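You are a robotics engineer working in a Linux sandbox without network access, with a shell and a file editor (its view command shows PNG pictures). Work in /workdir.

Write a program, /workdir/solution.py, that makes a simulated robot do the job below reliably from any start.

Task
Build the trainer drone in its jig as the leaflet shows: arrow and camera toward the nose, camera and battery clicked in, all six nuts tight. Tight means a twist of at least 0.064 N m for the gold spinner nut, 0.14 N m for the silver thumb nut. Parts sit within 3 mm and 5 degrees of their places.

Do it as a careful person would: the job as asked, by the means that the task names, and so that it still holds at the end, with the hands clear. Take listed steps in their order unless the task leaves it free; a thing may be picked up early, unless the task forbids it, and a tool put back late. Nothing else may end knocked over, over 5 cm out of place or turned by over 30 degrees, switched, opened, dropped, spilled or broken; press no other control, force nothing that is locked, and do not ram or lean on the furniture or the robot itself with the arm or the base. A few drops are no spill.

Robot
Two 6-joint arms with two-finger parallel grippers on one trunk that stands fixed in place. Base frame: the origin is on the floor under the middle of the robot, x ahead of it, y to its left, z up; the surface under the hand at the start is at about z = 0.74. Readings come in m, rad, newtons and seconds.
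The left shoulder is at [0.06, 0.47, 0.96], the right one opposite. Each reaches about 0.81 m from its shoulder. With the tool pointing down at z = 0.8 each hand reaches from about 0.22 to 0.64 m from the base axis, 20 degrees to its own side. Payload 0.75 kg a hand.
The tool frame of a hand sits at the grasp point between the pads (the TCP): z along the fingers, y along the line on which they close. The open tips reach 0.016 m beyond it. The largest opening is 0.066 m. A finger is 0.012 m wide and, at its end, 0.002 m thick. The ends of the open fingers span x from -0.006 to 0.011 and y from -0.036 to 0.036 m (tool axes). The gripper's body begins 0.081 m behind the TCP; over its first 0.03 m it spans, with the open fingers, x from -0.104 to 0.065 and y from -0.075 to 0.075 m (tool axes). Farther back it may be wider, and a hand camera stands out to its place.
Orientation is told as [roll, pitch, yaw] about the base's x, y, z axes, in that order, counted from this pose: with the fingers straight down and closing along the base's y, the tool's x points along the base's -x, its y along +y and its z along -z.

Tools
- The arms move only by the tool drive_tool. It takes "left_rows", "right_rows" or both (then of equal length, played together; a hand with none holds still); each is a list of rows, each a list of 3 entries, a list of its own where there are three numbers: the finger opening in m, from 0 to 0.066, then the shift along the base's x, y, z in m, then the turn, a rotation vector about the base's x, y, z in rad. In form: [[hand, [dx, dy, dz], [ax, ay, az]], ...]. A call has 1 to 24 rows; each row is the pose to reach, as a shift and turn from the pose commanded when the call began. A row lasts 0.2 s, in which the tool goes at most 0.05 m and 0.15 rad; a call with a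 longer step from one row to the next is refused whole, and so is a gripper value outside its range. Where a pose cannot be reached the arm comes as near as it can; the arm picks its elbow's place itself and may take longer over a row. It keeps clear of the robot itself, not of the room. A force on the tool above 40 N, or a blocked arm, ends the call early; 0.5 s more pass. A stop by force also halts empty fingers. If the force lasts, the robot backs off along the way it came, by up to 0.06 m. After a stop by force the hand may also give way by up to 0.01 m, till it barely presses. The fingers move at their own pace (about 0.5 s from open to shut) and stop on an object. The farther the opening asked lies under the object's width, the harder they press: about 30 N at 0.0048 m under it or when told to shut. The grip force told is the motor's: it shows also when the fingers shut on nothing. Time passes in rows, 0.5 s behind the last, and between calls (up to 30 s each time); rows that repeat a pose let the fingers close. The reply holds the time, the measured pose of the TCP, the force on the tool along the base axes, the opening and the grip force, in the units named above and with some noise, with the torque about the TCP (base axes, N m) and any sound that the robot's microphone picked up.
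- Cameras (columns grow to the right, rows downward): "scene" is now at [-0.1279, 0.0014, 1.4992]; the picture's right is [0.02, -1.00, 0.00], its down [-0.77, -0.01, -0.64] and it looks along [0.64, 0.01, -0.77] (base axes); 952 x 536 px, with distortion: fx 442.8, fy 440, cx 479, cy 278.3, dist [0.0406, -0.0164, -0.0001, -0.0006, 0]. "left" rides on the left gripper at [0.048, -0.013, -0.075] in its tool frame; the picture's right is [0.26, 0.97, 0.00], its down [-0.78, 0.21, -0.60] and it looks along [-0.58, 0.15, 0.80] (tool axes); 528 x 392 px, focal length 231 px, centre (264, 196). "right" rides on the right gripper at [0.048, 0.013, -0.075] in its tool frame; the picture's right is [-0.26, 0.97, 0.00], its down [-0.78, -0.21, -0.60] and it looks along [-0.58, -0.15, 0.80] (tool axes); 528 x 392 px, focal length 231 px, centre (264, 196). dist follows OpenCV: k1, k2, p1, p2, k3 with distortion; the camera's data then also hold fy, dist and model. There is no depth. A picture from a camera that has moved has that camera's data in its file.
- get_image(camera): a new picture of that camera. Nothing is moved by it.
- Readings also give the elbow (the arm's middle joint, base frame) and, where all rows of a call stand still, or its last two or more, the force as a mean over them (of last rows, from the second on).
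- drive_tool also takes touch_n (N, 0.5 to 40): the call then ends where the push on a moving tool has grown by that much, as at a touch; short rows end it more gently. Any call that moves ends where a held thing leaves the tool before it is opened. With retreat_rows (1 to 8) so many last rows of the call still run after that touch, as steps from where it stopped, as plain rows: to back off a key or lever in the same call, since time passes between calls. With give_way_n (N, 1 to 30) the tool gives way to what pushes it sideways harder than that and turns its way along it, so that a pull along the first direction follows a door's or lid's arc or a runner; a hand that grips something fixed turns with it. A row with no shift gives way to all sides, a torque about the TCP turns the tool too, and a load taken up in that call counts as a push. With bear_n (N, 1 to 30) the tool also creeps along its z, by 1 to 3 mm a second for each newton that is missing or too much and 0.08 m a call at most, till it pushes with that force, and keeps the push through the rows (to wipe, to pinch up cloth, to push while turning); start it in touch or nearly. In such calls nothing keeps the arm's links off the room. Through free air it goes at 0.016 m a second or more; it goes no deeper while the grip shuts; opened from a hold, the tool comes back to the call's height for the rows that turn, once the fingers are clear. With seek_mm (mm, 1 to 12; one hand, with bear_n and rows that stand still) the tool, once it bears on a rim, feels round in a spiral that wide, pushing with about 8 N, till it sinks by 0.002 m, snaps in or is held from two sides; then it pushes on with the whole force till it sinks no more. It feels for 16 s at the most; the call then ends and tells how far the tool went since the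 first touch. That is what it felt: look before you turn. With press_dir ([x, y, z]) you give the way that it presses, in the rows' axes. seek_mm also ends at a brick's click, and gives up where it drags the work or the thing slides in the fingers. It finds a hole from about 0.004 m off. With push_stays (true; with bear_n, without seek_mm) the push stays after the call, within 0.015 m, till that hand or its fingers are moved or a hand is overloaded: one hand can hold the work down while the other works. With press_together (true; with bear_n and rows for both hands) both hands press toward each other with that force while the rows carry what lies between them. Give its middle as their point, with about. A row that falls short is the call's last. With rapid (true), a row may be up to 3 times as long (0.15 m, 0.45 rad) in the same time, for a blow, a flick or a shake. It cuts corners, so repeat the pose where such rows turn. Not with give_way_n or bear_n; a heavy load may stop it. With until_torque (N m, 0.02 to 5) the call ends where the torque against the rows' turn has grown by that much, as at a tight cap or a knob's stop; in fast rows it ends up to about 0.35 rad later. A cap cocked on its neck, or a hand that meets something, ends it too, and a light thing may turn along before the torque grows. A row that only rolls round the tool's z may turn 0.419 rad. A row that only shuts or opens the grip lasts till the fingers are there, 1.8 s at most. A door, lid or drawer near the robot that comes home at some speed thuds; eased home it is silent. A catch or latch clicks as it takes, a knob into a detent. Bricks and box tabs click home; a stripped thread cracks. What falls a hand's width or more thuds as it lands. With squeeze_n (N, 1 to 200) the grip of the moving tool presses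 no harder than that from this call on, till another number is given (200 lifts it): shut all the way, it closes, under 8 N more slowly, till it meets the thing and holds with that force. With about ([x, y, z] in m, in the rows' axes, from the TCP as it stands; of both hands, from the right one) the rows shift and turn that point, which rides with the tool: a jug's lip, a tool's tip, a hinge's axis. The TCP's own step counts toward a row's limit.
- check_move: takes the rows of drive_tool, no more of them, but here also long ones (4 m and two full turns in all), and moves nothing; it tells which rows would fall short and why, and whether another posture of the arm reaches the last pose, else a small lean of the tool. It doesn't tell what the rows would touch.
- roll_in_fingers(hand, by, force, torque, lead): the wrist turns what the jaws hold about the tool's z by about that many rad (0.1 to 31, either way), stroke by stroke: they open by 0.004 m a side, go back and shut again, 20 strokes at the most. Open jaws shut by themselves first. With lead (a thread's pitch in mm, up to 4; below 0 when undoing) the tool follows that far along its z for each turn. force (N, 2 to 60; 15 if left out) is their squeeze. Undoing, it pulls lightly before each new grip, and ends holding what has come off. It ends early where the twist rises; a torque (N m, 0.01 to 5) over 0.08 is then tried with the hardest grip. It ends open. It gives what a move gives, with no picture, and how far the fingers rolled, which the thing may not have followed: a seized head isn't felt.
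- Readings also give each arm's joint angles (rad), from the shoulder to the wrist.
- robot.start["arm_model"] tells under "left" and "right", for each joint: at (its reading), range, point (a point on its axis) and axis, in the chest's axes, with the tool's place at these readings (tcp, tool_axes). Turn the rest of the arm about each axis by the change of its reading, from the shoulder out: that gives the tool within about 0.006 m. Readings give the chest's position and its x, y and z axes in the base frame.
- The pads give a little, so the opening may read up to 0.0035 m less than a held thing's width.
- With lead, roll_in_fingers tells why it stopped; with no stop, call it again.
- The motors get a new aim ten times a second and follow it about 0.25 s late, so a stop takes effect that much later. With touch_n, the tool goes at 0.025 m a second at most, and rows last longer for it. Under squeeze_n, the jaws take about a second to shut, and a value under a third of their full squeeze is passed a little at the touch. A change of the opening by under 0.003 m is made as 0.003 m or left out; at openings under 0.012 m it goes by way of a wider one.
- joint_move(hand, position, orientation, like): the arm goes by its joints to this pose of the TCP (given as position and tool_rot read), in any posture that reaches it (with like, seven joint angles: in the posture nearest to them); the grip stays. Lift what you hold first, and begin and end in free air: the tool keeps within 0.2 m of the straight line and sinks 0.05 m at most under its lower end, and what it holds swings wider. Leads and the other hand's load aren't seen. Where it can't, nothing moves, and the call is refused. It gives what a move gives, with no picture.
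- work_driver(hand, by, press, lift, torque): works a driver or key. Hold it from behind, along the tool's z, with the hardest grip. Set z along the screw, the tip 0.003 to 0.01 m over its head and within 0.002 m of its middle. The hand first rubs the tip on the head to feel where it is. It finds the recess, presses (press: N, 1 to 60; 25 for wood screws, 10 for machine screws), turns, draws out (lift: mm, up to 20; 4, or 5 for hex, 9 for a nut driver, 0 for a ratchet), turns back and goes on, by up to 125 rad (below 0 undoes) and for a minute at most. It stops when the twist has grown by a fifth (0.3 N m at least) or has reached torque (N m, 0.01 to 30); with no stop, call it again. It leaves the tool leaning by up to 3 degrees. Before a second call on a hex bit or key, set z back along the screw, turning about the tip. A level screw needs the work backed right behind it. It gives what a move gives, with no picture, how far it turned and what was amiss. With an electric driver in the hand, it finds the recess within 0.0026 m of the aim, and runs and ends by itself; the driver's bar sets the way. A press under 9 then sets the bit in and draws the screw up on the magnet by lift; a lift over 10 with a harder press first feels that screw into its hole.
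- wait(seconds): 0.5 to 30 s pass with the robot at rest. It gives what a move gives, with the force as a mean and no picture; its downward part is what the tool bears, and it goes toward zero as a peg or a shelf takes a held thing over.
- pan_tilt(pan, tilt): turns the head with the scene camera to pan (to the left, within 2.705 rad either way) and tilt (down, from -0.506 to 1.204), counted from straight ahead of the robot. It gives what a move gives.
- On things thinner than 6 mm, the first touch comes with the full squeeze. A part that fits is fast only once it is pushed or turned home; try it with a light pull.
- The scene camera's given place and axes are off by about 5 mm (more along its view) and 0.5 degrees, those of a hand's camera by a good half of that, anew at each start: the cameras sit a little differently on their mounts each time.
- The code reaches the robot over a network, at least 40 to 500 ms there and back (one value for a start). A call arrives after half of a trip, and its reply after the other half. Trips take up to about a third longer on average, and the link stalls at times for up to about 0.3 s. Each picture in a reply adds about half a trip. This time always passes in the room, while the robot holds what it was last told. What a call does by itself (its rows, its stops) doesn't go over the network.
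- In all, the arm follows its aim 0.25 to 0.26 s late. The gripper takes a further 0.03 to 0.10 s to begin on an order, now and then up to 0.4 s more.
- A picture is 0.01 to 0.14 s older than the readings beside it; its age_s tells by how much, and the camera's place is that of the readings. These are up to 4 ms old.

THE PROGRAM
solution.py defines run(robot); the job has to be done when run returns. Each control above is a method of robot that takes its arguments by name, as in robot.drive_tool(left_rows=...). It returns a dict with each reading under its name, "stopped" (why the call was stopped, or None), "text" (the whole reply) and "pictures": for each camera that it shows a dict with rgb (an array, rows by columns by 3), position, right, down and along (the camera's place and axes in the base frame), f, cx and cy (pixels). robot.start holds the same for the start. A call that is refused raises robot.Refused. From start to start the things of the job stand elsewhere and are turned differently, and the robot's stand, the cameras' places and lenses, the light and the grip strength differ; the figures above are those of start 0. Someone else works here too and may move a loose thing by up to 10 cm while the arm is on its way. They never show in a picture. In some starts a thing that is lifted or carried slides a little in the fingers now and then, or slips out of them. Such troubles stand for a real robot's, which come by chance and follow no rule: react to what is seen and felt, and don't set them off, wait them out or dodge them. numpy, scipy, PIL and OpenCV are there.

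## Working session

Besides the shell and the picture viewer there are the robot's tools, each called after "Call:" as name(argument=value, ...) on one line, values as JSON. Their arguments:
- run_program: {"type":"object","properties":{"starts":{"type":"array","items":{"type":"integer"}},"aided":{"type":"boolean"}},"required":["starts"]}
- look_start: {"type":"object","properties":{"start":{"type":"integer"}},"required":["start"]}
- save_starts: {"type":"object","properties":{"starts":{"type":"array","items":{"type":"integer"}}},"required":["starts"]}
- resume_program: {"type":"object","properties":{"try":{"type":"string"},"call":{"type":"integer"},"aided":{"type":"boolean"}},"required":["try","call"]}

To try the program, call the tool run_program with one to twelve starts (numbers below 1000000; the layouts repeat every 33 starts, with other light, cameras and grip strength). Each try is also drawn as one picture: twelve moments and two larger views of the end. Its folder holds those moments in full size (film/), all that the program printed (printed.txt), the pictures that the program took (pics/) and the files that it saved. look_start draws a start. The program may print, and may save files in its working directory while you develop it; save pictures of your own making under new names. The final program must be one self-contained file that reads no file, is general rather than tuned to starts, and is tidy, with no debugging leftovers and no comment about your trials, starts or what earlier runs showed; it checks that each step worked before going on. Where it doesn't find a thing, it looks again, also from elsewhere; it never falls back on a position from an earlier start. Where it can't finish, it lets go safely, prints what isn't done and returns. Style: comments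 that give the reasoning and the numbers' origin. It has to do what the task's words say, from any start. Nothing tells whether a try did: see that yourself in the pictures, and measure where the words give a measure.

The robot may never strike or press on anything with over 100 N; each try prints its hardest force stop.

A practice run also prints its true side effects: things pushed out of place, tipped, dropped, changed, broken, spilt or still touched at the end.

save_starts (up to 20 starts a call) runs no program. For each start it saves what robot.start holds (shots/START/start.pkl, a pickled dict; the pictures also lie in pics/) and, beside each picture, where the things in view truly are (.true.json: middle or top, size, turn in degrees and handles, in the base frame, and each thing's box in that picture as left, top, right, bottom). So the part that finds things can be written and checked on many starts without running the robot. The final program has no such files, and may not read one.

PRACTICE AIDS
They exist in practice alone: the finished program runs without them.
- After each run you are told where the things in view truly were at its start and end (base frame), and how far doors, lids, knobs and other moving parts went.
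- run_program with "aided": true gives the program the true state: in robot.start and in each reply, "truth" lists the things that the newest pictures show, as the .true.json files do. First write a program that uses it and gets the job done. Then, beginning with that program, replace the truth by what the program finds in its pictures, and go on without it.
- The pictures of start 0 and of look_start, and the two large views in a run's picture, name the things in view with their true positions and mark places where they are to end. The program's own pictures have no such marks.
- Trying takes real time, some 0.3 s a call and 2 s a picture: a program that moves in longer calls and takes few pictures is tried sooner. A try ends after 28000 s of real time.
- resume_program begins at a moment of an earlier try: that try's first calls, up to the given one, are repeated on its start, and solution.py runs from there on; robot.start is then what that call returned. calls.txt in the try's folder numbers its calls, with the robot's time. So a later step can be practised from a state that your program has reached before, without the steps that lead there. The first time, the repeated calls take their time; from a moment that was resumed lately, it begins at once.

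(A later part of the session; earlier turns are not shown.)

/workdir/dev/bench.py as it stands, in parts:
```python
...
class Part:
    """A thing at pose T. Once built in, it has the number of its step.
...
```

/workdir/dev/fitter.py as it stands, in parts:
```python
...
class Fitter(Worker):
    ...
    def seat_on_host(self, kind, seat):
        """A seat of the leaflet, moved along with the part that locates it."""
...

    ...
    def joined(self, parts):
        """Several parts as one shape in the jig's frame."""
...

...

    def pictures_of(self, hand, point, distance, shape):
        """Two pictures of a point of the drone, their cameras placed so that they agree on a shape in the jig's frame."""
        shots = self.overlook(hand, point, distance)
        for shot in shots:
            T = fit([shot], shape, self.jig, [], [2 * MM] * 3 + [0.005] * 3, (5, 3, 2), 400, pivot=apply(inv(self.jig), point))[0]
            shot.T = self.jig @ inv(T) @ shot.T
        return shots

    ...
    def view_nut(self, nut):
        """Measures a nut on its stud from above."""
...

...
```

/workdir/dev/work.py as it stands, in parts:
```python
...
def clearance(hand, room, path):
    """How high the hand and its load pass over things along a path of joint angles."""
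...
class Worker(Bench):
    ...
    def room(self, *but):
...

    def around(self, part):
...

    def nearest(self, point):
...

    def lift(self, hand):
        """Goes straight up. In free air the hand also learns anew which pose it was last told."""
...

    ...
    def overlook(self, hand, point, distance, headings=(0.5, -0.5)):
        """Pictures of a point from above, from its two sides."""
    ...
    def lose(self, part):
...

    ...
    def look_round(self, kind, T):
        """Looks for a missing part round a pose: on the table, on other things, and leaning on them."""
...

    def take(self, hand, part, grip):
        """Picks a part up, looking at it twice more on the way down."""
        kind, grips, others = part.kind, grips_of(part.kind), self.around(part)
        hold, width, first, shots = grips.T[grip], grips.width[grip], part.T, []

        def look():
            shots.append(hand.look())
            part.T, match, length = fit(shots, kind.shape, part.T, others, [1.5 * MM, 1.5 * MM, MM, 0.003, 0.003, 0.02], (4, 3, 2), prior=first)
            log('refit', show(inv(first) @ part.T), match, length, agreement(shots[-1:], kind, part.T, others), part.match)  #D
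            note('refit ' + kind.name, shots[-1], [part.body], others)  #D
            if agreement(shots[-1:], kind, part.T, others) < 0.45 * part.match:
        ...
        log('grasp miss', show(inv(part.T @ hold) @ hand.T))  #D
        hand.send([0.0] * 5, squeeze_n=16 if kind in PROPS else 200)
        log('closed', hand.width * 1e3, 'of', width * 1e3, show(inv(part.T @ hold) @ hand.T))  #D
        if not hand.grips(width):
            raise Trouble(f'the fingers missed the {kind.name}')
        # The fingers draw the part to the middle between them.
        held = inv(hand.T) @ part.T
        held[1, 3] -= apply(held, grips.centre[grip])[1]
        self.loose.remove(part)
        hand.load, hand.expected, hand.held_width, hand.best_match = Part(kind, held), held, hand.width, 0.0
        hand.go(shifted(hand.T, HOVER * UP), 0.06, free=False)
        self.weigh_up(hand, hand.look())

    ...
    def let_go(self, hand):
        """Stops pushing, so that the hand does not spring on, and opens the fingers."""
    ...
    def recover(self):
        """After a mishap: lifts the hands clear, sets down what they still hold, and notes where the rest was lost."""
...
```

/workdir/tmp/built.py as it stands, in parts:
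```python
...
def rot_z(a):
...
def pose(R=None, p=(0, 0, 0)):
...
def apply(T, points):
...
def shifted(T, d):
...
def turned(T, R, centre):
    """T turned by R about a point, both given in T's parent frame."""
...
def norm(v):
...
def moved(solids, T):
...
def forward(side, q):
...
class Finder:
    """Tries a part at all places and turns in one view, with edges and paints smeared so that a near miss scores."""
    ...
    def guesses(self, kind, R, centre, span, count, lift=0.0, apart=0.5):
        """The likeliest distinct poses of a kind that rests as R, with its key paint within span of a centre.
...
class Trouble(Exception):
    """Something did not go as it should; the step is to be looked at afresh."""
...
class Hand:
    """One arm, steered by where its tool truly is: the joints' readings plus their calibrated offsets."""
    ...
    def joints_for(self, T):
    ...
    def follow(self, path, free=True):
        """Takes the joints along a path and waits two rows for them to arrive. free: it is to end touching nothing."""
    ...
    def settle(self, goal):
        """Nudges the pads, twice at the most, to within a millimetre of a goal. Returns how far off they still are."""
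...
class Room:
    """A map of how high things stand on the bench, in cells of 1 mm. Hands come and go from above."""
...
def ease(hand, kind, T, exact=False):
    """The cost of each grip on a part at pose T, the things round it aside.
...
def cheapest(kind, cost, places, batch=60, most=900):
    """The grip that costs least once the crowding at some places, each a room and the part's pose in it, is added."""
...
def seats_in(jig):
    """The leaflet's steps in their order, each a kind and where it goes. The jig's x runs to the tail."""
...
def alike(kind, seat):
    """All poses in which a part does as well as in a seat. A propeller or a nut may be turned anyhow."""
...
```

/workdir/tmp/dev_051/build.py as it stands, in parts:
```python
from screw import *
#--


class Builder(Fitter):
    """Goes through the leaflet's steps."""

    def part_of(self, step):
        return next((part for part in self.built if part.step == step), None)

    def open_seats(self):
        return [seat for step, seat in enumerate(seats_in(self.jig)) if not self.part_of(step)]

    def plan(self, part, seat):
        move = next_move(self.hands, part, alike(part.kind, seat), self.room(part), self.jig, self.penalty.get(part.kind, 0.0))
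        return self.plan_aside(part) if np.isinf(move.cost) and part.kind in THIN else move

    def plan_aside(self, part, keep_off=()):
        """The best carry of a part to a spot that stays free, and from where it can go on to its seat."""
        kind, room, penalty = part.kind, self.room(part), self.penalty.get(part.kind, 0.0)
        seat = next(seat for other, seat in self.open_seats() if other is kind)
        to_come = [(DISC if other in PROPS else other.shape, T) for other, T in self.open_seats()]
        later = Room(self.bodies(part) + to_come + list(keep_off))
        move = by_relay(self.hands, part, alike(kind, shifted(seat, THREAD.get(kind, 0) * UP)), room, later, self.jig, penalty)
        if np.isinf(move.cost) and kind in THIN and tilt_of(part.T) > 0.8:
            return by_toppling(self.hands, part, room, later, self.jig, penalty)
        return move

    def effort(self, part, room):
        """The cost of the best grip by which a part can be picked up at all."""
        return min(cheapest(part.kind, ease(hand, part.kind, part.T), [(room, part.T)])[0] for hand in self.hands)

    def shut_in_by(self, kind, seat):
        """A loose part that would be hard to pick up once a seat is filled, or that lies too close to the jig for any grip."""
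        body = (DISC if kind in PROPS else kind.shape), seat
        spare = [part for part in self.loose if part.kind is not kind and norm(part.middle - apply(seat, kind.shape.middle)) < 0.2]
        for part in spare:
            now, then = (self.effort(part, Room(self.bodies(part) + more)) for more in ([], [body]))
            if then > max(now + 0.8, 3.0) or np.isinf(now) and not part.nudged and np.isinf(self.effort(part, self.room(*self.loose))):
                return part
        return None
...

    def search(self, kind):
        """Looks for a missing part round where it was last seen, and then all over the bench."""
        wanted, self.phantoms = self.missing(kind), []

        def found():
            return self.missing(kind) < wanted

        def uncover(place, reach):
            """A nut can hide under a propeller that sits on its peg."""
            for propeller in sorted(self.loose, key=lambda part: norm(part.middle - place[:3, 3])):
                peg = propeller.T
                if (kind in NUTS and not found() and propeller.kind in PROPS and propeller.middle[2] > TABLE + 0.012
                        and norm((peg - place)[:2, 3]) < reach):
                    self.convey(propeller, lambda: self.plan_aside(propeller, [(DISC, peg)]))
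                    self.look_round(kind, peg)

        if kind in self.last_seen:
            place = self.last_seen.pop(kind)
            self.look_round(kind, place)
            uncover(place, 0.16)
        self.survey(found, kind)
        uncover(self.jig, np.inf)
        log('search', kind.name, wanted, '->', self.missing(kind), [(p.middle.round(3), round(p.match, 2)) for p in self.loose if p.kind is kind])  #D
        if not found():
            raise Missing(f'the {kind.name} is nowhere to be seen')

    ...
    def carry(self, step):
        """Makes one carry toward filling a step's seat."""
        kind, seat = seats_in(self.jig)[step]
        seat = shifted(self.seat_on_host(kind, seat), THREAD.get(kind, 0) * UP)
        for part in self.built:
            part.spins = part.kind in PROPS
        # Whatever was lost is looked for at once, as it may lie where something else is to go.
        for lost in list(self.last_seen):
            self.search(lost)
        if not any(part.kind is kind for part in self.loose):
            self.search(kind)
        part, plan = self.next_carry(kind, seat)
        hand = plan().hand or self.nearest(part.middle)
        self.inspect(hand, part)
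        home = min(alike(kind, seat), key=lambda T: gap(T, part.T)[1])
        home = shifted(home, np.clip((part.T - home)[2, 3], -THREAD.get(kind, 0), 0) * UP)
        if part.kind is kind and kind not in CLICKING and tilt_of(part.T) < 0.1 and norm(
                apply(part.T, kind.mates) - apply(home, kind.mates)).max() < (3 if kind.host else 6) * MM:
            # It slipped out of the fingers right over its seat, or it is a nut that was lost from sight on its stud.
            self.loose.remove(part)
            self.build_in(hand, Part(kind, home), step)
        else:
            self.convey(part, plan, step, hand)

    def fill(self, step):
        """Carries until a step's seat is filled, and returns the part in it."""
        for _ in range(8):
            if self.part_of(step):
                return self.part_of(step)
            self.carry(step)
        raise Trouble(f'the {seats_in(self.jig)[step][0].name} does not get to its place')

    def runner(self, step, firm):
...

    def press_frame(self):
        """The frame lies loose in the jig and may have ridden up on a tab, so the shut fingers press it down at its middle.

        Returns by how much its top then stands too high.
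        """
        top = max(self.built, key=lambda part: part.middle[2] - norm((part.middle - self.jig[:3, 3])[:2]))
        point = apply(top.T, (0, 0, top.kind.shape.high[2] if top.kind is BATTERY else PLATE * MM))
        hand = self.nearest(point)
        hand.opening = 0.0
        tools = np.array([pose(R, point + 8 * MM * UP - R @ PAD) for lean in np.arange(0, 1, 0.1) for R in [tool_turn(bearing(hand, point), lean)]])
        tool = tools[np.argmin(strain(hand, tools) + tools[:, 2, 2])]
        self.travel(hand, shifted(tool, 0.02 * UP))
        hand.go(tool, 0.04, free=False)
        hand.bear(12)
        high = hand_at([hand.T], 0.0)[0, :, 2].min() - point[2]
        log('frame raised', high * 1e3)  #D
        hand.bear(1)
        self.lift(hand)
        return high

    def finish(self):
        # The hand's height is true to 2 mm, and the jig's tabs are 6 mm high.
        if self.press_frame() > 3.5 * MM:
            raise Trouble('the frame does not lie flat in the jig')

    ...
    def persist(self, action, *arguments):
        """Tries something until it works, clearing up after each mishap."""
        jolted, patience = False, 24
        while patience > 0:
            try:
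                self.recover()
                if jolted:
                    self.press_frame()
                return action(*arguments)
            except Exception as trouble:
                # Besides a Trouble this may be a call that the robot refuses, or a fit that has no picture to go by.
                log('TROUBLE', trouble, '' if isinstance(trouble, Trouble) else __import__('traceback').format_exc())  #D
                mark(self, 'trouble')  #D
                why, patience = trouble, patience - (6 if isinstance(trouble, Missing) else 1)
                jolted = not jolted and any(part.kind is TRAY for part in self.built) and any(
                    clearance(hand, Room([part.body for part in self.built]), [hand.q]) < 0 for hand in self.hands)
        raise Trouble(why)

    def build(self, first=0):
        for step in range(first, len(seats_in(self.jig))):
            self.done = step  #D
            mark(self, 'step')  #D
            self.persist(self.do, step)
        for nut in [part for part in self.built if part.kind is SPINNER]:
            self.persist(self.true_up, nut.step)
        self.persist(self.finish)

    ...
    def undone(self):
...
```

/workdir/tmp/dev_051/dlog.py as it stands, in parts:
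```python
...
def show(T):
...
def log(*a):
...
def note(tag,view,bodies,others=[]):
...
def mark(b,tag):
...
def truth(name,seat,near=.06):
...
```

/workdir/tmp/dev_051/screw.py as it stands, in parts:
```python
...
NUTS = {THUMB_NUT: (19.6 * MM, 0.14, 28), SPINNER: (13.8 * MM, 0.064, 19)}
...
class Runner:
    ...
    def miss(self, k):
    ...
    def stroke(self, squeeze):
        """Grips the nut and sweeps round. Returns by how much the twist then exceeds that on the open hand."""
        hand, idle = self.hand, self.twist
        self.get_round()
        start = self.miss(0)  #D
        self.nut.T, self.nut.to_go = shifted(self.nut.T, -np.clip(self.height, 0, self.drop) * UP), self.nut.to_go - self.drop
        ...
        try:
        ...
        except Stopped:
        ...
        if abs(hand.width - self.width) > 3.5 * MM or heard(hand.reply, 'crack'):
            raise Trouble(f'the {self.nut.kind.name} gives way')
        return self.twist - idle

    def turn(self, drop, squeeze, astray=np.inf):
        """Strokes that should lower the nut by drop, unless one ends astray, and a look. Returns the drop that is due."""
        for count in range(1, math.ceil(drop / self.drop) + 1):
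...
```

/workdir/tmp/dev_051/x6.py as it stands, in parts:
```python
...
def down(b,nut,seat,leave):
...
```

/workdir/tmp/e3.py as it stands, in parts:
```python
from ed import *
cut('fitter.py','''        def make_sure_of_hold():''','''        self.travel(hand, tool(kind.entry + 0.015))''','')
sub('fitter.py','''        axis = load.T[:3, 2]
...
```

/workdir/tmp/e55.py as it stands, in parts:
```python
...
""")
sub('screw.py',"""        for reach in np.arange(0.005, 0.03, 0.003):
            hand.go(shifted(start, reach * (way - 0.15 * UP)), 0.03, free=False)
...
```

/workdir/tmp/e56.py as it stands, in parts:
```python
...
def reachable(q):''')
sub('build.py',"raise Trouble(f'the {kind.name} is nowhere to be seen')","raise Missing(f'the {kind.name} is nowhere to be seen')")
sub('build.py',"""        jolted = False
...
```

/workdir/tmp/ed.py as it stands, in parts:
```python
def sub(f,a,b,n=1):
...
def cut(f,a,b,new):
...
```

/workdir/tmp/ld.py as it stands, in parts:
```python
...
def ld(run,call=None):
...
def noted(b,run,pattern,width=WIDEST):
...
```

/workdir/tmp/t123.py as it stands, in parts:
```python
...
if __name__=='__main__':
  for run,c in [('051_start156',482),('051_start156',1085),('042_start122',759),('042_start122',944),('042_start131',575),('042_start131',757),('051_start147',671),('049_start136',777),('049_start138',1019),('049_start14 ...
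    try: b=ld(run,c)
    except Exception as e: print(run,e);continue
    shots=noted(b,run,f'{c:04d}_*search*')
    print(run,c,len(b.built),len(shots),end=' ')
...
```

View /workdir/tmp/m.png

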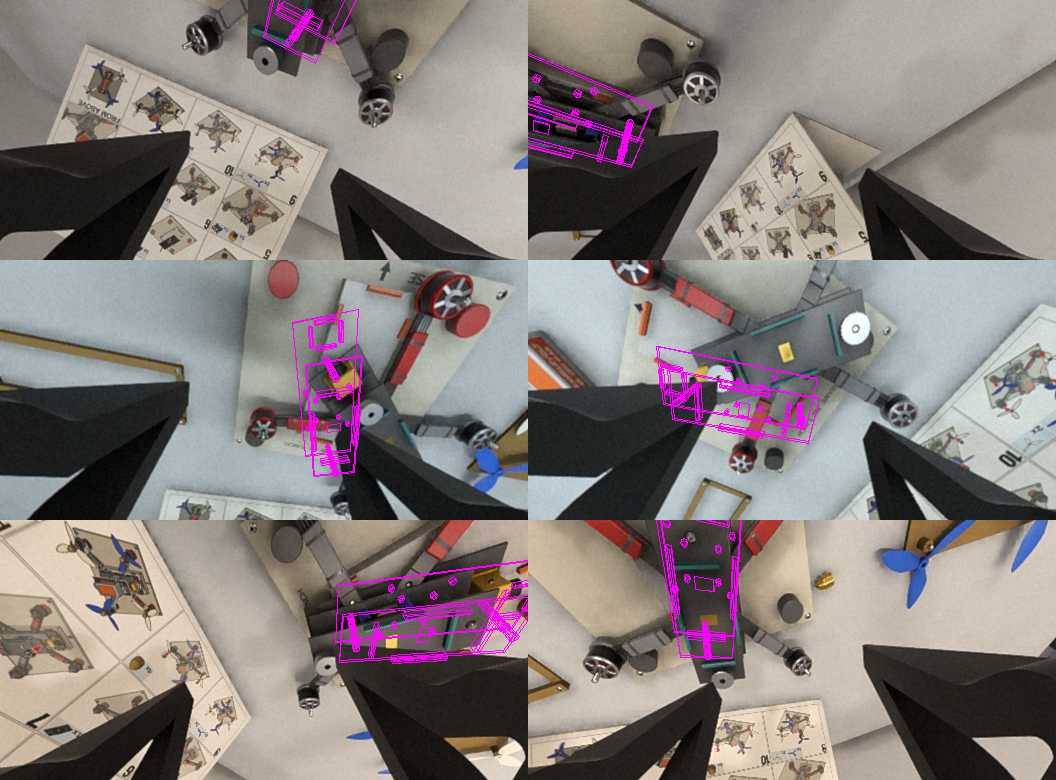

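```bash
cd /workdir; awk '$1>=428 && $1<=482' runs/051_start156/out.txt | grep -v "match\|settle" | cut -c1-175; grep -E "^(44[0-9]|45[0-9]|46[0-9]|47[0-9]) " runs/051_start156/truth.txt | python -c "
import sys
for l in sys.stdin:
    print(l.split()[0],[t.strip().replace('bottom plate','B').replace('silver thumb nut','N') for t in l[4:].split(';') if 'bottom' in t or ('thumb' in t and 'z[0.8' in t)])"
```

```text
 430 in hand [1.1 -0.1 -0.7 | -0.1 0.0 -0.7] 0.80 18.70
 430    slid [1.2 -0.1 -0.9 | -0.1 0.1 -0.7] 0.80
 430 frame [-0.0 -1.0 -0.6 | 0.3 0.0 -0.1] 0.59 4095.46
 430 host [0.1 -0.3 -0.0 | -0.0 -0.0 -0.0] 0.81 88.65
 432 in hand [1.0 -0.1 -0.5 | -0.1 0.0 -0.6] 0.81 18.70
 432    slid [1.1 -0.1 -0.7 | -0.1 0.1 -0.6] 0.81
 432 frame [-0.3 -1.1 -0.5 | 0.3 -0.1 -0.1] 0.58 4002.19
 432 host [0.2 -0.3 -0.0 | -0.0 -0.0 -0.0] 0.80 93.29
 434 peck [2.923 3.016] [ 3.9  2.7 10.9] [5.  1.4 8.7] inf
 435 in hand [0.9 -0.0 -0.3 | -0.1 0.1 -0.6] 0.79 18.70
 435    slid [1.1 -0.1 -0.7 | -0.1 0.2 -0.5] 0.79
 435 frame [0.0 -1.1 -0.8 | 0.2 -0.1 -0.1] 0.56 3749.36
 435 host [0.3 -0.3 -0.0 | -0.0 -0.0 -0.1] 0.81 94.60
 435 probed [4.6 1.5 8.7]
 437 peck [-0.321  0.093] [0.3 1.7 7.6] [1.2 0.7 1.7] -3.17
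 438 in hand [1.1 -0.1 -0.6 | -0.1 0.1 -0.7] 0.78 18.70
 438    slid [1.2 -0.1 -0.7 | -0.1 0.1 -0.7] 0.78
 438 frame [0.0 -1.6 -0.7 | 0.5 -0.0 -0.1] 0.56 4015.56
 438 host [0.2 -0.1 -0.0 | -0.0 -0.0 -0.1] 0.80 100.13
 438 seen 0 [1.4 1.  1.9]
 438 MARK engaged clock 925 cpu 114 wall 780 step 9
 438 down [-1.4 1.1 1.9 | 0.5 -0.6 0.6]
 440 stroke right 92.00 lean -44.00  pad 14.93
 445 frame [0.5 0.2 -0.2 | 0.3 -0.0 -0.1] 0.66 3297.10
 445 nut 5.37 -> [-1.   0.1  5.9] ([0.557, 0.0], 0.811, 98.0, 0)
 449 frame [0.5 0.7 0.2 | 0.1 0.4 -0.2] 0.51 8134.41
 449 nut 5.95 -> [-0.6 -0.1  5.5] ([0.557, 0.0], 0.811, 98.0, 0)
 450   stroke 10 [-0.5 -1.8 -1. ] [-2.6 -0.2 -2.7] 18.00 7.70 tz -0.00 0.11 -0.11
 452   stroke 10 [-0.2 -1.2  0.9] [-2.  -0.1 -1.5] 18.00 10.00 tz 0.09 -0.04 0.13
 454   stroke 10 [-0.1 -0.4 -0.5] [-1.9 -0.2 -0.7] 18.00 9.00 tz 0.05 0.11 -0.06
 456   stroke 10 [-0.8 -0.2 -0.3] [-1.7 -0.  -1.6] 18.00 9.20 tz 0.08 0.02 0.06
 458   stroke 10 [ 0.  -0.9 -0.2] [-2.  -0.2 -1. ] 18.00 9.00 tz 0.13 0.12 0.02
 460   stroke 10 [-0.9 -0.6  0.3] [-1.5  0.5 -1.2] 18.00 9.20 tz 0.06 0.17 -0.11
 462   stroke 10 [-1.2 -0.8 -0.8] [-0.3  1.4  3.3] 18.00 9.10 tz 0.02 0.20 -0.18
 464 STOP drive_tool stopped in row 19 (right hand): the held thing left the tool; the commanded pose is now the measured one
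 464 TROUBLE the right hand was stopped: stopped in row 19 (right hand): the held thing left the tool; the commanded pose is now the measured one 
 464 MARK trouble clock 1033 cpu 115 wall 837 step 9
 470 bear 12 [498.32   -0.81  826.235] [ 2.5  1.5 15. ]
 470 frame raised 3.05
 471 bear 1 [497.753  -1.284 826.684] [-4.6 -6.8  7.7]
 472 stroke right 92.00 lean -44.00  pad 14.93
 474 frame [1.1 0.7 -0.1 | 0.0 0.1 -0.1] 0.23 3498.61
 474 TROUBLE the thumb nut is not where it should be 
 474 MARK trouble clock 1059 cpu 116 wall 852 step 9
 482 sighted []
 482 sighted []
440 ['B [0.493, 0.0, 0.791] z[0.764, 0.818] y-90.0 t0', 'N [0.557, 0.0, 0.817] z[0.811, 0.824] y98.0 t0']
441 ['B [0.493, 0.0, 0.791] z[0.764, 0.818] y-90.0 t0', 'N [0.557, 0.0, 0.817] z[0.811, 0.824] y98.0 t0']
442 ['B [0.493, 0.0, 0.791] z[0.764, 0.818] y-90.0 t0', 'N [0.557, 0.0, 0.817] z[0.811, 0.824] y98.0 t0']
443 ['B [0.493, 0.0, 0.791] z[0.764, 0.818] y-90.0 t0', 'N [0.557, 0.0, 0.817] z[0.811, 0.824] y98.0 t0']
444 ['B [0.493, 0.0, 0.791] z[0.764, 0.818] y-90.0 t0', 'N [0.557, 0.0, 0.817] z[0.811, 0.824] y98.0 t0']
445 ['B [0.493, 0.0, 0.791] z[0.764, 0.818] y-90.0 t0', 'N [0.557, 0.0, 0.817] z[0.811, 0.824] y98.0 t0']
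446 ['B [0.493, 0.0, 0.791] z[0.764, 0.818] y-90.0 t0', 'N [0.557, 0.0, 0.817] z[0.811, 0.824] y98.0 t0']
447 ['B [0.493, 0.0, 0.791] z[0.764, 0.818] y-90.0 t0', 'N [0.557, 0.0, 0.817] z[0.811, 0.824] y98.0 t0']
448 ['B [0.493, 0.0, 0.791] z[0.764, 0.818] y-90.0 t0', 'N [0.557, 0.0, 0.817] z[0.811, 0.824] y98.0 t0']
449 ['B [0.493, 0.0, 0.791] z[0.764, 0.818] y-90.0 t0', 'N [0.557, 0.0, 0.817] z[0.811, 0.824] y98.0 t0']
450 ['B [0.493, 0.0, 0.791] z[0.764, 0.818] y-90.0 t0', 'N [0.557, -0.001, 0.817] z[0.811, 0.824] y21.0 t0']
451 ['B [0.493, 0.0, 0.791] z[0.764, 0.818] y-90.0 t0', 'N [0.557, 0.0, 0.817] z[0.81, 0.823] y22.0 t0']
452 ['B [0.493, 0.0, 0.791] z[0.764, 0.818] y-90.0 t0', 'N [0.557, 0.0, 0.817] z[0.81, 0.823] y-68.0 t0']
453 ['B [0.493, 0.0, 0.791] z[0.764, 0.818] y-90.0 t0', 'N [0.557, 0.0, 0.817] z[0.81, 0.823] y-68.0 t0']
454 ['B [0.493, 0.0, 0.791] z[0.764, 0.818] y-90.0 t0', 'N [0.557, 0.0, 0.817] z[0.81, 0.823] y-158.0 t0']
455 ['B [0.493, 0.0, 0.791] z[0.764, 0.818] y-90.0 t0', 'N [0.557, 0.0, 0.817] z[0.81, 0.823] y-158.0 t0']
456 ['B [0.493, 0.0, 0.791] z[0.764, 0.818] y-90.0 t0', 'N [0.557, 0.0, 0.816] z[0.81, 0.823] y111.0 t0']
457 ['B [0.493, 0.0, 0.791] z[0.764, 0.818] y-90.0 t0', 'N [0.557, 0.0, 0.816] z[0.81, 0.823] y112.0 t0']
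458 ['B [0.493, 0.0, 0.791] z[0.764, 0.818] y-90.0 t0', 'N [0.557, 0.0, 0.816] z[0.81, 0.823] y22.0 t0']
459 ['B [0.493, 0.0, 0.791] z[0.764, 0.818] y-90.0 t0', 'N [0.557, 0.0, 0.816] z[0.81, 0.823] y22.0 t0']
460 ['B [0.493, 0.0, 0.791] z[0.764, 0.818] y-90.0 t0', 'N [0.557, 0.0, 0.816] z[0.809, 0.822] y-68.0 t0']
461 ['B [0.493, 0.0, 0.791] z[0.764, 0.818] y-90.0 t0', 'N [0.557, 0.0, 0.816] z[0.809, 0.822] y-68.0 t0']
462 ['B [0.497, 0.0, 0.794] z[0.764, 0.824] y-89.0 t2', 'N [0.56, 0.001, 0.821] z[0.814, 0.828] y-158.0 t2']
463 ['B [0.497, 0.0, 0.794] z[0.764, 0.824] y-89.0 t2', 'N [0.56, 0.001, 0.821] z[0.814, 0.828] y-158.0 t2']
464 ['B [0.509, 0.001, 0.794] z[0.764, 0.825] y-89.0 t2', 'N [0.572, 0.002, 0.822] z[0.815, 0.829] y138.0 t3']
465 ['B [0.509, 0.001, 0.794] z[0.764, 0.825] y-89.0 t2', 'N [0.572, 0.002, 0.822] z[0.815, 0.829] y138.0 t2']
466 ['B [0.509, 0.001, 0.794] z[0.764, 0.825] y-89.0 t2', 'N [0.572, 0.002, 0.822] z[0.815, 0.829] y138.0 t2']
467 ['B [0.509, 0.001, 0.794] z[0.764, 0.825] y-89.0 t2', 'N [0.572, 0.002, 0.822] z[0.815, 0.829] y138.0 t2']
468 ['B [0.509, 0.001, 0.794] z[0.764, 0.825] y-89.0 t2', 'N [0.572, 0.002, 0.822] z[0.815, 0.829] y138.0 t2']
469 ['B [0.509, 0.001, 0.794] z[0.764, 0.825] y-89.0 t3', 'N [0.572, 0.002, 0.822] z[0.815, 0.829] y138.0 t3']
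470 ['B [0.51, 0.001, 0.794] z[0.764, 0.825] y-89.0 t2', 'N [0.573, 0.002, 0.822] z[0.815, 0.829] y138.0 t2']
471 ['B [0.51, 0.001, 0.794] z[0.764, 0.825] y-89.0 t3', 'N [0.573, 0.002, 0.822] z[0.815, 0.829] y138.0 t3']
472 ['B [0.508, 0.0, 0.794] z[0.764, 0.825] y-90.0 t2', 'N [0.571, 0.001, 0.822] z[0.815, 0.829] y137.0 t2']
473 ['B [0.508, 0.0, 0.794] z[0.764, 0.825] y-90.0 t2', 'N [0.571, 0.001, 0.822] z[0.815, 0.829] y137.0 t2']
474 ['B [0.508, 0.0, 0.794] z[0.764, 0.825] y-90.0 t2', 'N [0.571, 0.001, 0.822] z[0.815, 0.829] y137.0 t2']
475 ['B [0.508, 0.0, 0.794] z[0.764, 0.825] y-90.0 t2', 'N [0.571, 0.001, 0.822] z[0.815, 0.829] y137.0 t2']
476 ['B [0.508, 0.0, 0.794] z[0.764, 0.825] y-90.0 t2', 'N [0.571, 0.001, 0.822] z[0.815, 0.829] y137.0 t2']
477 ['B [0.508, 0.0, 0.794] z[0.764, 0.825] y-90.0 t2', 'N [0.571, 0.001, 0.822] z[0.815, 0.829] y137.0 t2']
478 ['B [0.508, 0.0, 0.794] z[0.764, 0.825] y-90.0 t2', 'N [0.571, 0.001, 0.822] z[0.815, 0.829] y137.0 t2']
479 ['B [0.508, 0.0, 0.794] z[0.764, 0.825] y-90.0 t2', 'N [0.571, 0.001, 0.822] z[0.815, 0.829] y137.0 t2']
```

```bash
cd /workdir/tmp; cat > t125.py <<'EOF'
import re,glob,numpy as np,sys
rows=[]
for f in sorted(glob.glob('/workdir/runs/04[29]_start1*/out.txt')+glob.glob('/workdir/runs/051_start1*/out.txt')):
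    cur=None;seq=[]
    for l in open(f):
        m=re.match(r' *(\d+) stroke (\w+) (\S+) lean (\S+) (firm)? *pad (\S+)',l)
        if m: cur=(float(m[4]),bool(m[5]),float(m[6]));seq=[];continue
        m=re.match(r' *(\d+)   stroke (\d+) \[(.*?)\] \[(.*?)\] (\S+)',l)
        if m and cur:
            e=np.array(m[4].split(),float);s=np.array(m[3].split(),float);w=float(m[5])
            rows.append((f.split('/')[-2][4:].replace('start',''),int(m[1]),w>16,cur,s,e,e-np.median(seq,0) if seq else 0*e));seq.append(e)
for thumb in(True,False):
    R=[r for r in rows if r[2]==thumb];E=np.array([r[5] for r in R]);D=np.array([r[6] for r in R])
    print('thumb' if thumb else 'gold',len(R),'z',np.percentile(E[:,2],[1,50,90,99,99.7,100]).round(1),'dz',np.percentile(D[:,2],[1,50,90,99,99.7,100]).round(1),'xy',np.percentile(np.hypot(*E[:,:2].T),[50,90,99,100]).round(1))
    print([(r[0],r[1],r[3][0],r[3][1],r[5].tolist()) for r in sorted(R,key=lambda r:-r[5][2])[:14]])
    if thumb:
        for lean in sorted({r[3][0] for r in R}):
            for firm in(False,True):
                S=[r for r in R if r[3][0]==lean and r[3][1]==firm]
                if S: E=np.array([r[5] for r in S]);print(lean,firm,len(S),len({r[0] for r in S}),'pad',np.mean([r[3][2] for r in S]).round(1),'mean',E.mean(0).round(1),'zmax',E[:,2].max())
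EOF
python t125.py
```

```text
thumb 3686 z [-2.8 -0.2  0.7  1.7  2.2  5.6] dz [-2.1  0.   0.9  2.   2.8  5.4] xy [1.  2.1 3.8 6.9]
[('154', 953, 32.0, True, [1.3, -2.9, 5.6]), ('128', 666, -40.0, False, [1.2, -0.2, 4.1]), ('156', 462, -44.0, False, [-0.3, 1.4, 3.3]), ('135', 687, -32.0, True, [0.4, -0.2, 2.9]), ('146', 771, 44.0, True, [0.3, 0.2, 2.7]), ('134', 671, 24.0, True, [-0.4, 2.0, 2.5]), ('137', 478, -40.0, False, [1.2, -0.1, 2.5]), ('140', 827, -44.0, True, [0.3, 0.9, 2.5]), ('146', 854, 44.0, True, [0.8, -0.7, 2.5]), ('129', 1048, 40.0, True, [1.6, -0.3, 2.4]), ('149', 686, -4.0, False, [-1.1, -0.9, 2.3]), ('121', 847, -8.0, True, [2.0, -0.2, 2.2]), ('145', 699, -32.0, True, [1.1, -0.3, 2.2]), ('126', 917, 0.0, True, [1.8, -0.6, 2.1])]
-48.0 False 167 4 pad 15.0 mean [ 0.2 -0.3 -0.3] zmax 1.7
-48.0 True 33 2 pad 15.0 mean [0.5 0.1 0.4] zmax 1.7
-44.0 False 168 8 pad 14.9 mean [ 0.1 -0.1 -0.7] zmax 3.3
-44.0 True 237 4 pad 11.5 mean [0.2 0.3 0.2] zmax 2.5
-40.0 False 118 8 pad 14.8 mean [-0.4  0.1 -0.8] zmax 4.1
-40.0 True 250 5 pad 11.9 mean [ 0.4 -0.6 -0.1] zmax 1.5
-36.0 False 102 5 pad 14.7 mean [-0.2 -0.3 -0.5] zmax 0.8
-36.0 True 191 5 pad 10.1 mean [-0.3  0.1 -0.2] zmax 1.9
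-32.0 False 99 8 pad 14.5 mean [-0.3  0.2 -0.9] zmax 1.0
-32.0 True 328 8 pad 10.7 mean [-0.2 -0.1 -0.1] zmax 2.9
-28.0 False 24 1 pad 14.3 mean [-0.3 -0.6 -1.9] zmax -0.6
-28.0 True 317 6 pad 10.6 mean [-0.5  0.2 -0.3] zmax 2.1
-24.0 True 157 4 pad 10.2 mean [-0.4  0.1 -0.3] zmax 1.8
-16.0 True 129 2 pad 9.3 mean [-0.1  0.1 -0.1] zmax 1.7
-12.0 False 153 10 pad 13.3 mean [-0.2 -0.1 -1. ] zmax 0.9
-12.0 True 51 1 pad 9.0 mean [-0.1 -0.4 -0.1] zmax 2.0
-8.0 True 213 4 pad 7.4 mean [ 0.9 -0.4 -0. ] zmax 2.2
-4.0 False 85 7 pad 12.6 mean [-0.4  0.  -1.1] zmax 2.3
0.0 False 159 11 pad 12.3 mean [-0.2  0.3 -0.8] zmax 1.8
0.0 True 62 1 pad 8.0 mean [ 0.3 -0.  -0.5] zmax 2.1
20.0 True 49 1 pad 9.5 mean [ 1.4  1.4 -0.4] zmax 0.5
24.0 True 53 1 pad 11.3 mean [-1.1  0.8 -0. ] zmax 2.5
28.0 True 23 1 pad 11.5 mean [ 0.6 -0.5  0.2] zmax 1.5
32.0 True 182 3 pad 11.0 mean [ 0.1 -0.7  0.2] zmax 5.6
36.0 True 30 1 pad 11.9 mean [ 0.4 -0.2  0.1] zmax 1.5
40.0 False 36 1 pad 14.8 mean [ 0.1 -0.1 -0.1] zmax 1.7
40.0 True 227 7 pad 11.3 mean [-0.6  0.2 -0. ] zmax 2.4
44.0 True 43 1 pad 12.1 mean [ 0.1 -0.3  0.6] zmax 2.7
gold 5725 z [-2.5 -0.3  0.6  1.4  1.9  5.4] dz [-1.9  0.   0.9  1.8  2.3  4.6] xy [ 1.   2.   3.7 11.5]
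[('138', 891, -48.0, True, [0.9, 1.1, 5.4]), ('126', 1616, -44.0, True, [1.0, -0.3, 3.5]), ('126', 1670, -44.0, True, [1.8, -0.5, 3.4]), ('143', 1558, -48.0, True, [0.9, -1.0, 3.4]), ('136', 535, -40.0, False, [1.2, -2.4, 3.3]), ('125', 1630, -12.0, False, [0.5, 0.7, 2.9]), ('149', 1948, 0.0, True, [1.8, 1.7, 2.8]), ('154', 1832, 0.0, False, [0.9, -2.6, 2.7]), ('142', 1322, -28.0, True, [1.0, -1.8, 2.6]), ('143', 1577, -48.0, True, [0.2, -0.6, 2.5]), ('154', 1689, -44.0, False, [2.0, 0.2, 2.3]), ('140', 1592, -36.0, False, [0.2, 0.4, 2.2]), ('149', 1909, 0.0, True, [0.2, 1.5, 2.1]), ('133', 1682, 0.0, True, [0.3, -1.4, 2.0])]
```

```bash
cd /workdir; for r in runs/051_start1*; do echo $r $(grep "MARK step" $r/out.txt | awk '$NF==9||$NF==10{print $NF":"$1}') $(grep -m1 "MARK engaged.*step 9" $r/out.txt | awk '{print $1}'); done; cat dev/x11.py; cat tmp/t120.py
```

```text
runs/051_start145 9:513 10:617 550
runs/051_start146 9:503 10:588 532
runs/051_start147
runs/051_start148 9:445 10:554 472
runs/051_start149 9:529 10:644 557
runs/051_start150 9:562 10:708 603
runs/051_start151 9:420 10:524 469
runs/051_start152
runs/051_start153 9:406 10:572 452
runs/051_start154 9:523 10:665 554
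runs/051_start155 9:585 10:699 611
runs/051_start156 9:409 438
from build import *
import x3
def held(b):
    hand=next(h for h in b.hands if h.load);kind,seat=seats_in(b.jig)[b.done];seat=shifted(b.seat_on_host(kind,seat),THREAD.get(kind,0)*UP)
    b.build_in(hand,b.insert(hand,seat),b.done)
    log('DONE')
def run(robot,table):
    t=robot.start['clock']
    for key,then in table:
        r,c=key.split(':')
        for l in open(f'/workdir/runs/{r}/out.txt'):
            if l.split()[:2]==[c,'MARK'] and abs(float(l.split('clock')[1].split()[0])-t)<1.2:
                return x3.run(robot,f'{r}/marks/{c}.pkl',then=then,stop=x3.limit(5,99,20))
    print('no mark',t)
import sys,glob,re,numpy as np
for b in sys.argv[1:]:
  for run in sorted(glob.glob(f'/workdir/runs/{b}_*')):
    out=open(run+'/out.txt').read()
    steps=[(int(a),int(s)) for a,s in re.findall(r'(?m)^\s*(\d+) MARK step .* step (\d+)',out)]
    if len(steps)<2: print(run[-12:],'early');continue
    c1=steps[1][0];ref=None;ev=[];state=False
    for l in open(run+'/truth.txt'):
        n=int(l.split(' ',1)[0])
        m=re.search(r'bottom plate \[([^\]]*)\] z\[([^\]]*)\] y(\S+) t(\d+)',l)
        if not m or n<c1-3: continue
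        p=np.array(eval('['+m[1]+']'));y=float(m[3])
        if ref is None: ref=(p,y)
        d=np.abs(p-ref[0]).max()*1e3;bad=d>2.5 or abs((y-ref[1]+180)%360-180)>2.5
        if bad!=state:
            st=[s for a,s in steps if a<=n][-1] if n>=steps[0][0] else -1
            ev.append(f"{'OFF' if bad else 'ok'}@{n}/s{st}"+(f"{((p-ref[0])*1e3).round().astype(int).tolist()}y{y-ref[1]:.0f}t{m[4]}" if bad else ''));state=bad
    fin='FIN' if 'FINISHED' in out else 'fail@%d '%steps[-1][1]+re.findall(r'TROUBLE (.*)',out)[-1][:45] if 'TROUBLE' in out else 'cut@%d'%steps[-1][1]
    print(run[-12:],fin,' '.join(ev)[:200])
```

```bash
cd /workdir/tmp; cat > e4.py <<'EOF'
from ed import *
sub('work.py','''    def take(self, hand, part, grip):
        """Picks a part up, looking at it twice more on the way down."""
''','''    def grasp(self, hand, part, grip):
        """Takes hold of a part, looking at it twice more on the way down. Returns its pose in the tool's frame."""
''')
sub('work.py','''        self.loose.remove(part)
        hand.load, hand.expected, hand.held_width, hand.best_match = Part(kind, held), held, hand.width, 0.0
''','''        return held

    def take(self, hand, part, grip):
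        held = self.grasp(hand, part, grip)
        self.loose.remove(part)
        hand.load, hand.expected, hand.held_width, hand.best_match = Part(part.kind, held), held, hand.width, 0.0
''')
sub('fitter.py','''    def pictures_of(self, hand, point, distance, shape):''','''    def pictures_of(self, hand, point, distance, shape, others=()):''')
sub('fitter.py','''T = fit([shot], shape, self.jig, [], [2 * MM] * 3''','''T = fit([shot], shape, self.jig, list(others), [2 * MM] * 3''')
open('/workdir/dev/frame.py','w').write('''from screw import *
#--


class Keeper(Fitter):
    """Sees that the frame stays in the jig. It lies there loose, between tabs 6 mm high, and weighs only a few newtons."""

    @property
    def top(self):
        """The highest part by which the whole frame can be moved."""
        return next(part for kind in (BATTERY, TRAY, CLAMP_PLATE, BOTTOM) for part in self.built if part.kind is kind)

    def frame_moved(self):
        """Compares the frame with the jig in two pictures. Returns how it has moved out of its pocket, or None."""
        top, frame = self.top, self.joined(part for part in self.built if part.kind.host and part.kind not in NUTS)
        middle, jig = apply(self.jig, 0.05 * UP), [(JIG.shape, self.jig)]
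        shots = self.pictures_of(self.nearest(middle), middle, 0.22, JIG.shape, [(frame, self.jig)])

        def fits(starts, sd, reaches, most=300):
            return sorted((fit(shots, frame, T, jig, sd, reaches, most, pivot=DECK * MM * UP)[:2] for T in starts), key=lambda found: -found[1])

        seated = fits([self.jig], [0.7 * MM, 0.7 * MM, 0.3 * MM, 0.003, 0.003, 0.008], (4, 3, 2))[0]
        starts = [self.jig @ pose(rot_z(0.12 * k), (0.01 * i, 0.01 * j, 0.003)) for i, j, k in itertools.product((-1, 0, 1), repeat=3)]
        # If it is farther off than that, its top part shows where.
        starts += [T @ inv(top.T) @ self.jig for shot in shots for _, guess in Finder(shot).guesses(
            top.kind, UPRIGHT[0], middle[:2], 0.1, 4, top.T[2, 3] - TABLE + 0.004) for T in alike(top.kind, guess)]
        sd = [0.008, 0.008, 0.003, 0.04, 0.04, 0.1]
        T, match = fits([T for T, _ in fits(starts, sd, (10, 5), 80)[:4]], sd, (5, 3, 2))[0]
        corners = np.array([(x, y, DECK) for x in (-88, 64) for y in (-28, 28)]) * MM
        off = norm(apply(T, corners) - apply(seated[0], corners)).max()
        log('AUDIT', show(inv(self.jig) @ seated[0]), seated[1], 'free', show(pose(None, -DECK * MM * UP) @ inv(self.jig) @ T @ pose(None, DECK * MM * UP)), match, 'off', off * 1e3, truth('bottom', self.jig, 0.2))  #D
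        for shot in shots: note('audit', shot, [(frame, T)], jig)  #D
        return T @ inv(self.jig) if off > 3.5 * MM and match > max(seated[1] + 0.05, 0.25) else None

    def hold_frame(self, move):
        """Takes hold of the frame's top part where it has moved to. Returns the hand, and the tool's pose in that part's seat."""
        top, seats = self.top, [part.T for part in self.built]
        kind, seat = top.kind, top.T
        try:
            for part in self.built:
                part.T = move @ part.T
            places, penalty = [(self.room(top), top.T)], self.penalty.get(kind, 0.0)
            (_, grip), hand = min(((cheapest(kind, ease(hand, kind, top.T) + ease(hand, kind, seat) + penalty, places), hand)
                                   for hand in self.hands), key=lambda option: option[0][0])
            if grip is None:
                raise Trouble('no hand gets at the frame')
            top.T, top.match, _ = fit(self.overlook(hand, top.middle, 0.16), kind.shape, top.T, self.around(top), [3 * MM] * 3 + [0.03] * 3, (7, 4, 2))
            return hand, seat @ inv(self.grasp(hand, top, grip))
        finally:
            for part, T in zip(self.built, seats):
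                part.T = T

    def put_back(self, move):
        """Raises the frame to the height of the tabs, brings it over its pocket, and rubs it round till it sinks in."""
        hand, home = self.hold_frame(move)
        over = shifted(home, 7 * MM * UP)
        hand.go(shifted(hand.T, max(0, (over - hand.T)[2, 3]) * UP), 0.02, free=False)
        hand.go(over, 0.02, free=False)
        hand.settle(over)
        rubs = [shifted(home, (radius * rot_z(1.3 * k)[0] - 2.5 * UP) * MM) for k, radius in enumerate((0, 0, 1, 2, 3, 3, 3, 3, 3, 2, 1, 0))]
        hand.follow(hand.joints_for(np.repeat(rubs, 2, 0)), free=False)
        log('put back', show(pose(None, (hand.T - home)[:3, 3])))  #D
        self.let_go(hand)
        self.lift(hand)

    def seat_frame(self):
        for _ in range(4):
            move = self.frame_moved()
            if move is None:
                return
            self.put_back(move)
        raise Trouble('the frame does not go back into the jig')

''')
s=open('/workdir/dev/build.py').read()
i=s.index('    def press_frame(self):');j=s.index('    def finish(self):')
open('/workdir/dev/frame.py','a').write(s[i:j].rstrip()+'\n')
cut('build.py','    def press_frame(self):','    def finish(self):','')
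sub('build.py','from screw import *','from frame import *')
sub('build.py','class Builder(Fitter)','class Builder(Keeper)')
sub('frame.py','''        """The frame lies loose in the jig and may have ridden up on a tab, so the shut fingers press it down at its middle.

        Returns by how much its top then stands too high.
        """
        top = max(self.built, key=lambda part: part.middle[2] - norm((part.middle - self.jig[:3, 3])[:2]))
''','''        """Presses the frame off a tab's bevel with the shut fingers. Returns by how much its top then stands too high."""
        top = self.top
''')
sub('build.py','''    def finish(self):
''','''    def finish(self):
        self.seat_frame()
''')
cut('build.py','''        jolted, patience = False, 24''','''    def build(self''','''        cares, patience = [], 24
        while patience > 0:
            try:
                self.recover()
                while cares:
                    cares[0]()
                    cares.pop(0)
                return action(*arguments)
            except Exception as trouble:
                # Besides a Trouble this may be a call that the robot refuses, or a fit that has no picture to go by.
                log('TROUBLE', trouble, '' if isinstance(trouble, Trouble) else __import__('traceback').format_exc())  #D
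                mark(self, 'trouble')  #D
                why, patience = trouble, patience - (6 if isinstance(trouble, Missing) else 1)
                # Any mishap may have moved the frame. If it was the care of the frame that failed, the work goes on.
                jolted = any(part.kind is TRAY for part in self.built) and any(
                    clearance(hand, Room([part.body for part in self.built]), [hand.q]) < 0 for hand in self.hands)
                cares = [] if cares or not self.part_of(0) else [self.seat_frame] + [self.press_frame] * jolted
        raise Trouble(why)

''')
sub('screw.py','''            raise Trouble(f'the {self.nut.kind.name} gives way')
''','''            raise Trouble(f'the {self.nut.kind.name} gives way')
        # A stroke ends within 2.5 mm of its height, unless the frame has climbed onto one of the jig's tabs.
        if self.miss(-1)[2] > 2.8 * MM:
            raise Trouble(f'the {self.nut.kind.name} has risen')
''')
sub('build.py','''        if kind in self.last_seen:
            place = self.last_seen.pop(kind)
            self.look_round(kind, place)
            uncover(place, 0.16)
''','''        if kind in self.last_seen:
            place = self.last_seen[kind]
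            self.look_on_stud(kind, place)
            del self.last_seen[kind]
            if not found():
                self.look_round(kind, place)
            uncover(place, 0.16)
''')
sub('build.py','''    def search(self, kind):''','''    def look_on_stud(self, kind, place):
        """A nut that was lost from sight at its stud may still be on it."""
        for step, (other, seat) in enumerate(seats_in(self.jig)):
            if other is kind and kind in NUTS and not self.part_of(step) and norm((seat - place)[:2, 3]) < 0.015:
                nut = Part(kind, shifted(self.seat_on_host(kind, seat), 0.5 * THREAD[kind] * UP))
                with contextlib.suppress(Trouble):
                    self.view_nut(nut)
                    nut.step = step
                    self.built.append(nut)

    def search(self, kind):''')
sub('build.py','''        if not any(part.kind is kind for part in self.loose):
            self.search(kind)
''','''        if self.part_of(step):
            return
        if not any(part.kind is kind for part in self.loose):
            self.search(kind)
''')
EOF
python e4.py; cd ../dev; cat make.py 2>/dev/null || cat ../make.py; grep -n "def fill" -A8 build.py
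```

```text
"""joins dev modules into one file: python make.py OUT [debug]"""
import sys,re
order='geo paints shape view parts arm find hand calib bench plan work fitter screw build'.split()
titles=dict(geo=None,paints='Colours',shape='Shapes',view='Pictures, and fitting shapes to them',parts='The kit',arm='The arms',find='Spotting parts',
 hand='Steering a hand',calib='Calibration',bench='Taking stock of the bench',plan='Choosing grips and carries',work='Carrying',fitter='Fitting',screw='Screwing',build='The job')
debug=len(sys.argv)>2
out=[open('/workdir/dev/head.txt').read().rstrip('\n')]
for m in order:
    s=open(f'/workdir/dev/{m}.py').read()
    if '#--\n' in s: s=s.split('#--\n',1)[1]
    lines=[l for l in s.split('\n') if debug or not l.endswith('#D')]
    s='\n'.join(lines).strip('\n')
    if m=='geo': out[0]+='\n'+s;continue
    out.append(f'# {"-"*4} {titles[m]} '.ljust(118,'-')+('\n\n\n' if re.match('def |class ',s) else '\n\n')+s)
open(sys.argv[1],'w').write('\n\n\n'.join(out)+'\n')
223:    def fill(self, step):
224-        """Carries until a step's seat is filled, and returns the part in it."""
225-        for _ in range(8):
226-            if self.part_of(step):
227-                return self.part_of(step)
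228-            self.carry(step)
229-        raise Trouble(f'the {seats_in(self.jig)[step][0].name} does not get to its place')
230-
231-    def runner(self, step, firm):
```

```bash
cd /workdir/tmp; cat > e5.py <<'EOF'
from ed import *
sub('build.py','''                self.recover()
                while cares:
                    cares[0]()
                    cares.pop(0)
                return action(*arguments)
''','''                for task in (self.recover, *cares, lambda: action(*arguments)):
                    task()
                return
''')
sub('build.py','cares = [] if cares or not','cares = [] if task in cares or not')
sub('../dev/make.py','fitter screw build','fitter screw frame build')
sub('../dev/make.py',"screw='Screwing',","screw='Screwing',frame='Keeping the frame in the jig',")
EOF
python e5.py; cat > t126.py <<'EOF'
from ld import *
import copy
dlog.S.on=True;dlog.S.pics=False
for run,c in [('051_start156',482),('051_start156',1085),('042_start122',944),('042_start131',575),('051_start147',671),('049_start144',994)]:
    b=ld(run,c);shots=noted(b,run,f'{c:04d}_*search*')[::2]
    b.overlook=lambda *a,**k:[copy.copy(s) for s in shots]
    def send(self,steps,**k):
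        for s in steps:
            if np.isscalar(s): self.opening=s;self.width=max(s,0.043 if b.top.kind is TRAY else 0.034 if b.top.kind is BATTERY else 0.004)
            else: self.reading=forward(self.side,s+self.lag(s,np.zeros(6))-self.offsets)
    Hand.send=send;Hand.look=lambda self:shots[0]
    m=b.frame_moved()
    if m is not None:
        try: b.put_back(m)
        except Trouble as t: print(t)
EOF
python t126.py 2>&1 | grep -v settle | cut -c1-200
```

```text
 474 AUDIT [-0.6 0.1 -0.1 | 0.4 -0.0 0.1] 0.25 free [13.2 0.7 6.5 | 1.2 0.8 0.0] 0.44 off 16.14 
 474 refit [0.3 0.7 -0.1 | 0.4 0.2 0.2] 0.61 713.02 0.66 0.63
 474 refit [0.2 0.9 -0.1 | 0.7 0.2 0.2] 0.63 1419.19 0.67 0.63
the fingers do not get round the battery plate
1077 AUDIT [1.0 -0.7 -0.1 | -0.0 -0.0 0.4] 0.22 free [32.6 2.4 9.1 | 2.9 3.6 0.8] 0.39 off 35.63 
1077 refit [0.3 -0.2 -0.5 | -0.1 -0.1 -0.0] 0.71 526.53 0.72 0.69
1077 refit [0.4 -0.2 -0.7 | -0.2 -0.2 -0.0] 0.72 1049.00 0.73 0.69
the fingers do not get round the battery plate
 936 AUDIT [-0.7 -0.0 0.4 | -0.0 0.2 -0.1] 0.12 free [28.1 45.0 5.2 | -8.5 1.3 48.5] 0.37 off 106.39 
 936 refit [-0.8 -0.0 -0.6 | 0.0 -0.0 -0.1] 0.53 305.24 0.53 0.60
 936 refit [-0.9 -0.0 -0.7 | 0.0 -0.0 -0.0] 0.54 594.24 0.53 0.60
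the fingers do not get round the battery plate
 566 AUDIT [-0.4 -0.7 0.2 | 0.0 0.1 0.5] 0.16 free [35.5 8.9 11.2 | 1.7 1.0 -14.1] 0.31 off 56.67 
 566 refit [0.4 -1.0 -0.9 | -0.1 -0.0 0.3] 0.54 707.50 0.54 0.55
 566 refit [0.4 -1.1 -1.0 | -0.1 -0.1 0.3] 0.55 1416.76 0.54 0.55
the fingers do not get round the battery plate
 663 AUDIT [-0.3 2.6 -0.2 | -0.2 0.1 -0.8] 0.36 free [1.5 4.4 -4.0 | -0.3 -1.6 -1.1] 0.47 off 7.13 
 663 refit [0.2 -0.4 0.0 | -0.0 0.0 -1.1] 0.12 218.20 0.13 0.15
 663 refit [1.5 -0.5 0.5 | -0.0 -0.0 -0.9] 0.13 452.32 0.10 0.15
the fingers do not get round the bottom plate
 973 AUDIT [-0.5 -0.7 0.5 | 0.2 0.3 0.2] 0.38 free [-0.5 -0.7 0.7 | 0.3 0.3 0.3] 0.39 off 0.30 Traceback (most recent call last):
  File "/workdir/tmp/e5.py", line 12, in <module>
    sub('../dev/make.py','fitter screw build','fitter screw frame build')
    ~~~^^^^^^^^^^^^^^^^^^^^^^^^^^^^^^^^^^^^^^^^^^^^^^^^^^^^^^^^^^^^^^^^^^
  File "/workdir/tmp/ed.py", line 2, in sub
    f='/workdir/dev/'+f;s=open(f).read();assert s.count(a)>=1,(f,a);open(f,'w').write(s.replace(a,b) if n==0 else s.replace(a,b,n))
                          ~~~~^^^
FileNotFoundError: [Errno 2] No such file or directory: '/workdir/dev/../dev/make.py'
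```

```bash
cd /workdir/tmp; cat > e6.py <<'EOF'
from ed import *
sub('../make.py','fitter screw build','fitter screw frame build')
sub('../make.py',"screw='Screwing',","screw='Screwing',frame='Keeping the frame in the jig',")
sub('frame.py','''        return T @ inv(self.jig) if off''','''        if len(self.built) == 1 and max(match, seated[1]) < 0.35:
            self.lose(top)
        return T @ inv(self.jig) if off''')
sub('build.py','''            self.carry(step)
''','''            self.carry(next(earlier for earlier in range(step + 1) if not self.part_of(earlier)))
''')
EOF
python e6.py; cat > ../dev/x13.py <<'EOF'
from build import *
import x3,dlog
def shove(b,dx,dy,yaw):
    """test only: leaves the frame off its pocket"""
    hand,home=b.hold_frame(np.eye(4))
    over=shifted(home,12*MM*UP);hand.go(over,0.02,free=False)
    goal=turned(shifted(over,np.array([dx,dy,0])*MM),rot_z(math.radians(yaw)),b.jig[:3,3]+np.array([dx,dy,0])*MM)
    hand.go(goal,0.02,free=False);hand.go(shifted(goal,-10*MM*UP),0.02,free=False)
    b.let_go(hand);b.lift(hand);log('SHOVED',dx,dy,yaw,truth('bottom',b.jig,.2))
def trial(b,n):
    rng=np.random.default_rng(int(b.jig[1,3]*1e5)%1000+len(b.built))
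    for size in (5,12,28)[:n]:
        a=rng.uniform(0,6.3)
        try: shove(b,size*math.cos(a),size*math.sin(a),rng.normal(0,size/2.5))
        except Trouble as t: log('shove failed',t)
        b.persist(b.seat_frame);log('SEATED',truth('bottom',b.jig,.2))
def job(last,tests):
    def then(b):
        for step in range(last+1):
            b.done=step;mark(b,'step');b.persist(b.do,step)
            if step<12 or step%2: b.persist(b.seat_frame)
            if step in tests: trial(b,tests[step])
        if last==19:
            for nut in [p for p in b.built if p.kind is SPINNER]: b.persist(b.true_up,nut.step)
            b.persist(b.finish);log('FINISHED',b.undone())
            if 20 in tests: trial(b,tests[20])
    return then
EOF
cd ..; python make.py tmp/s.py && python -c "
import ast;ast.parse(open('tmp/s.py').read())" && python -m pyflakes tmp/s.py 2>&1 | head
```

```text
python3.13: No module named pyflakes
```

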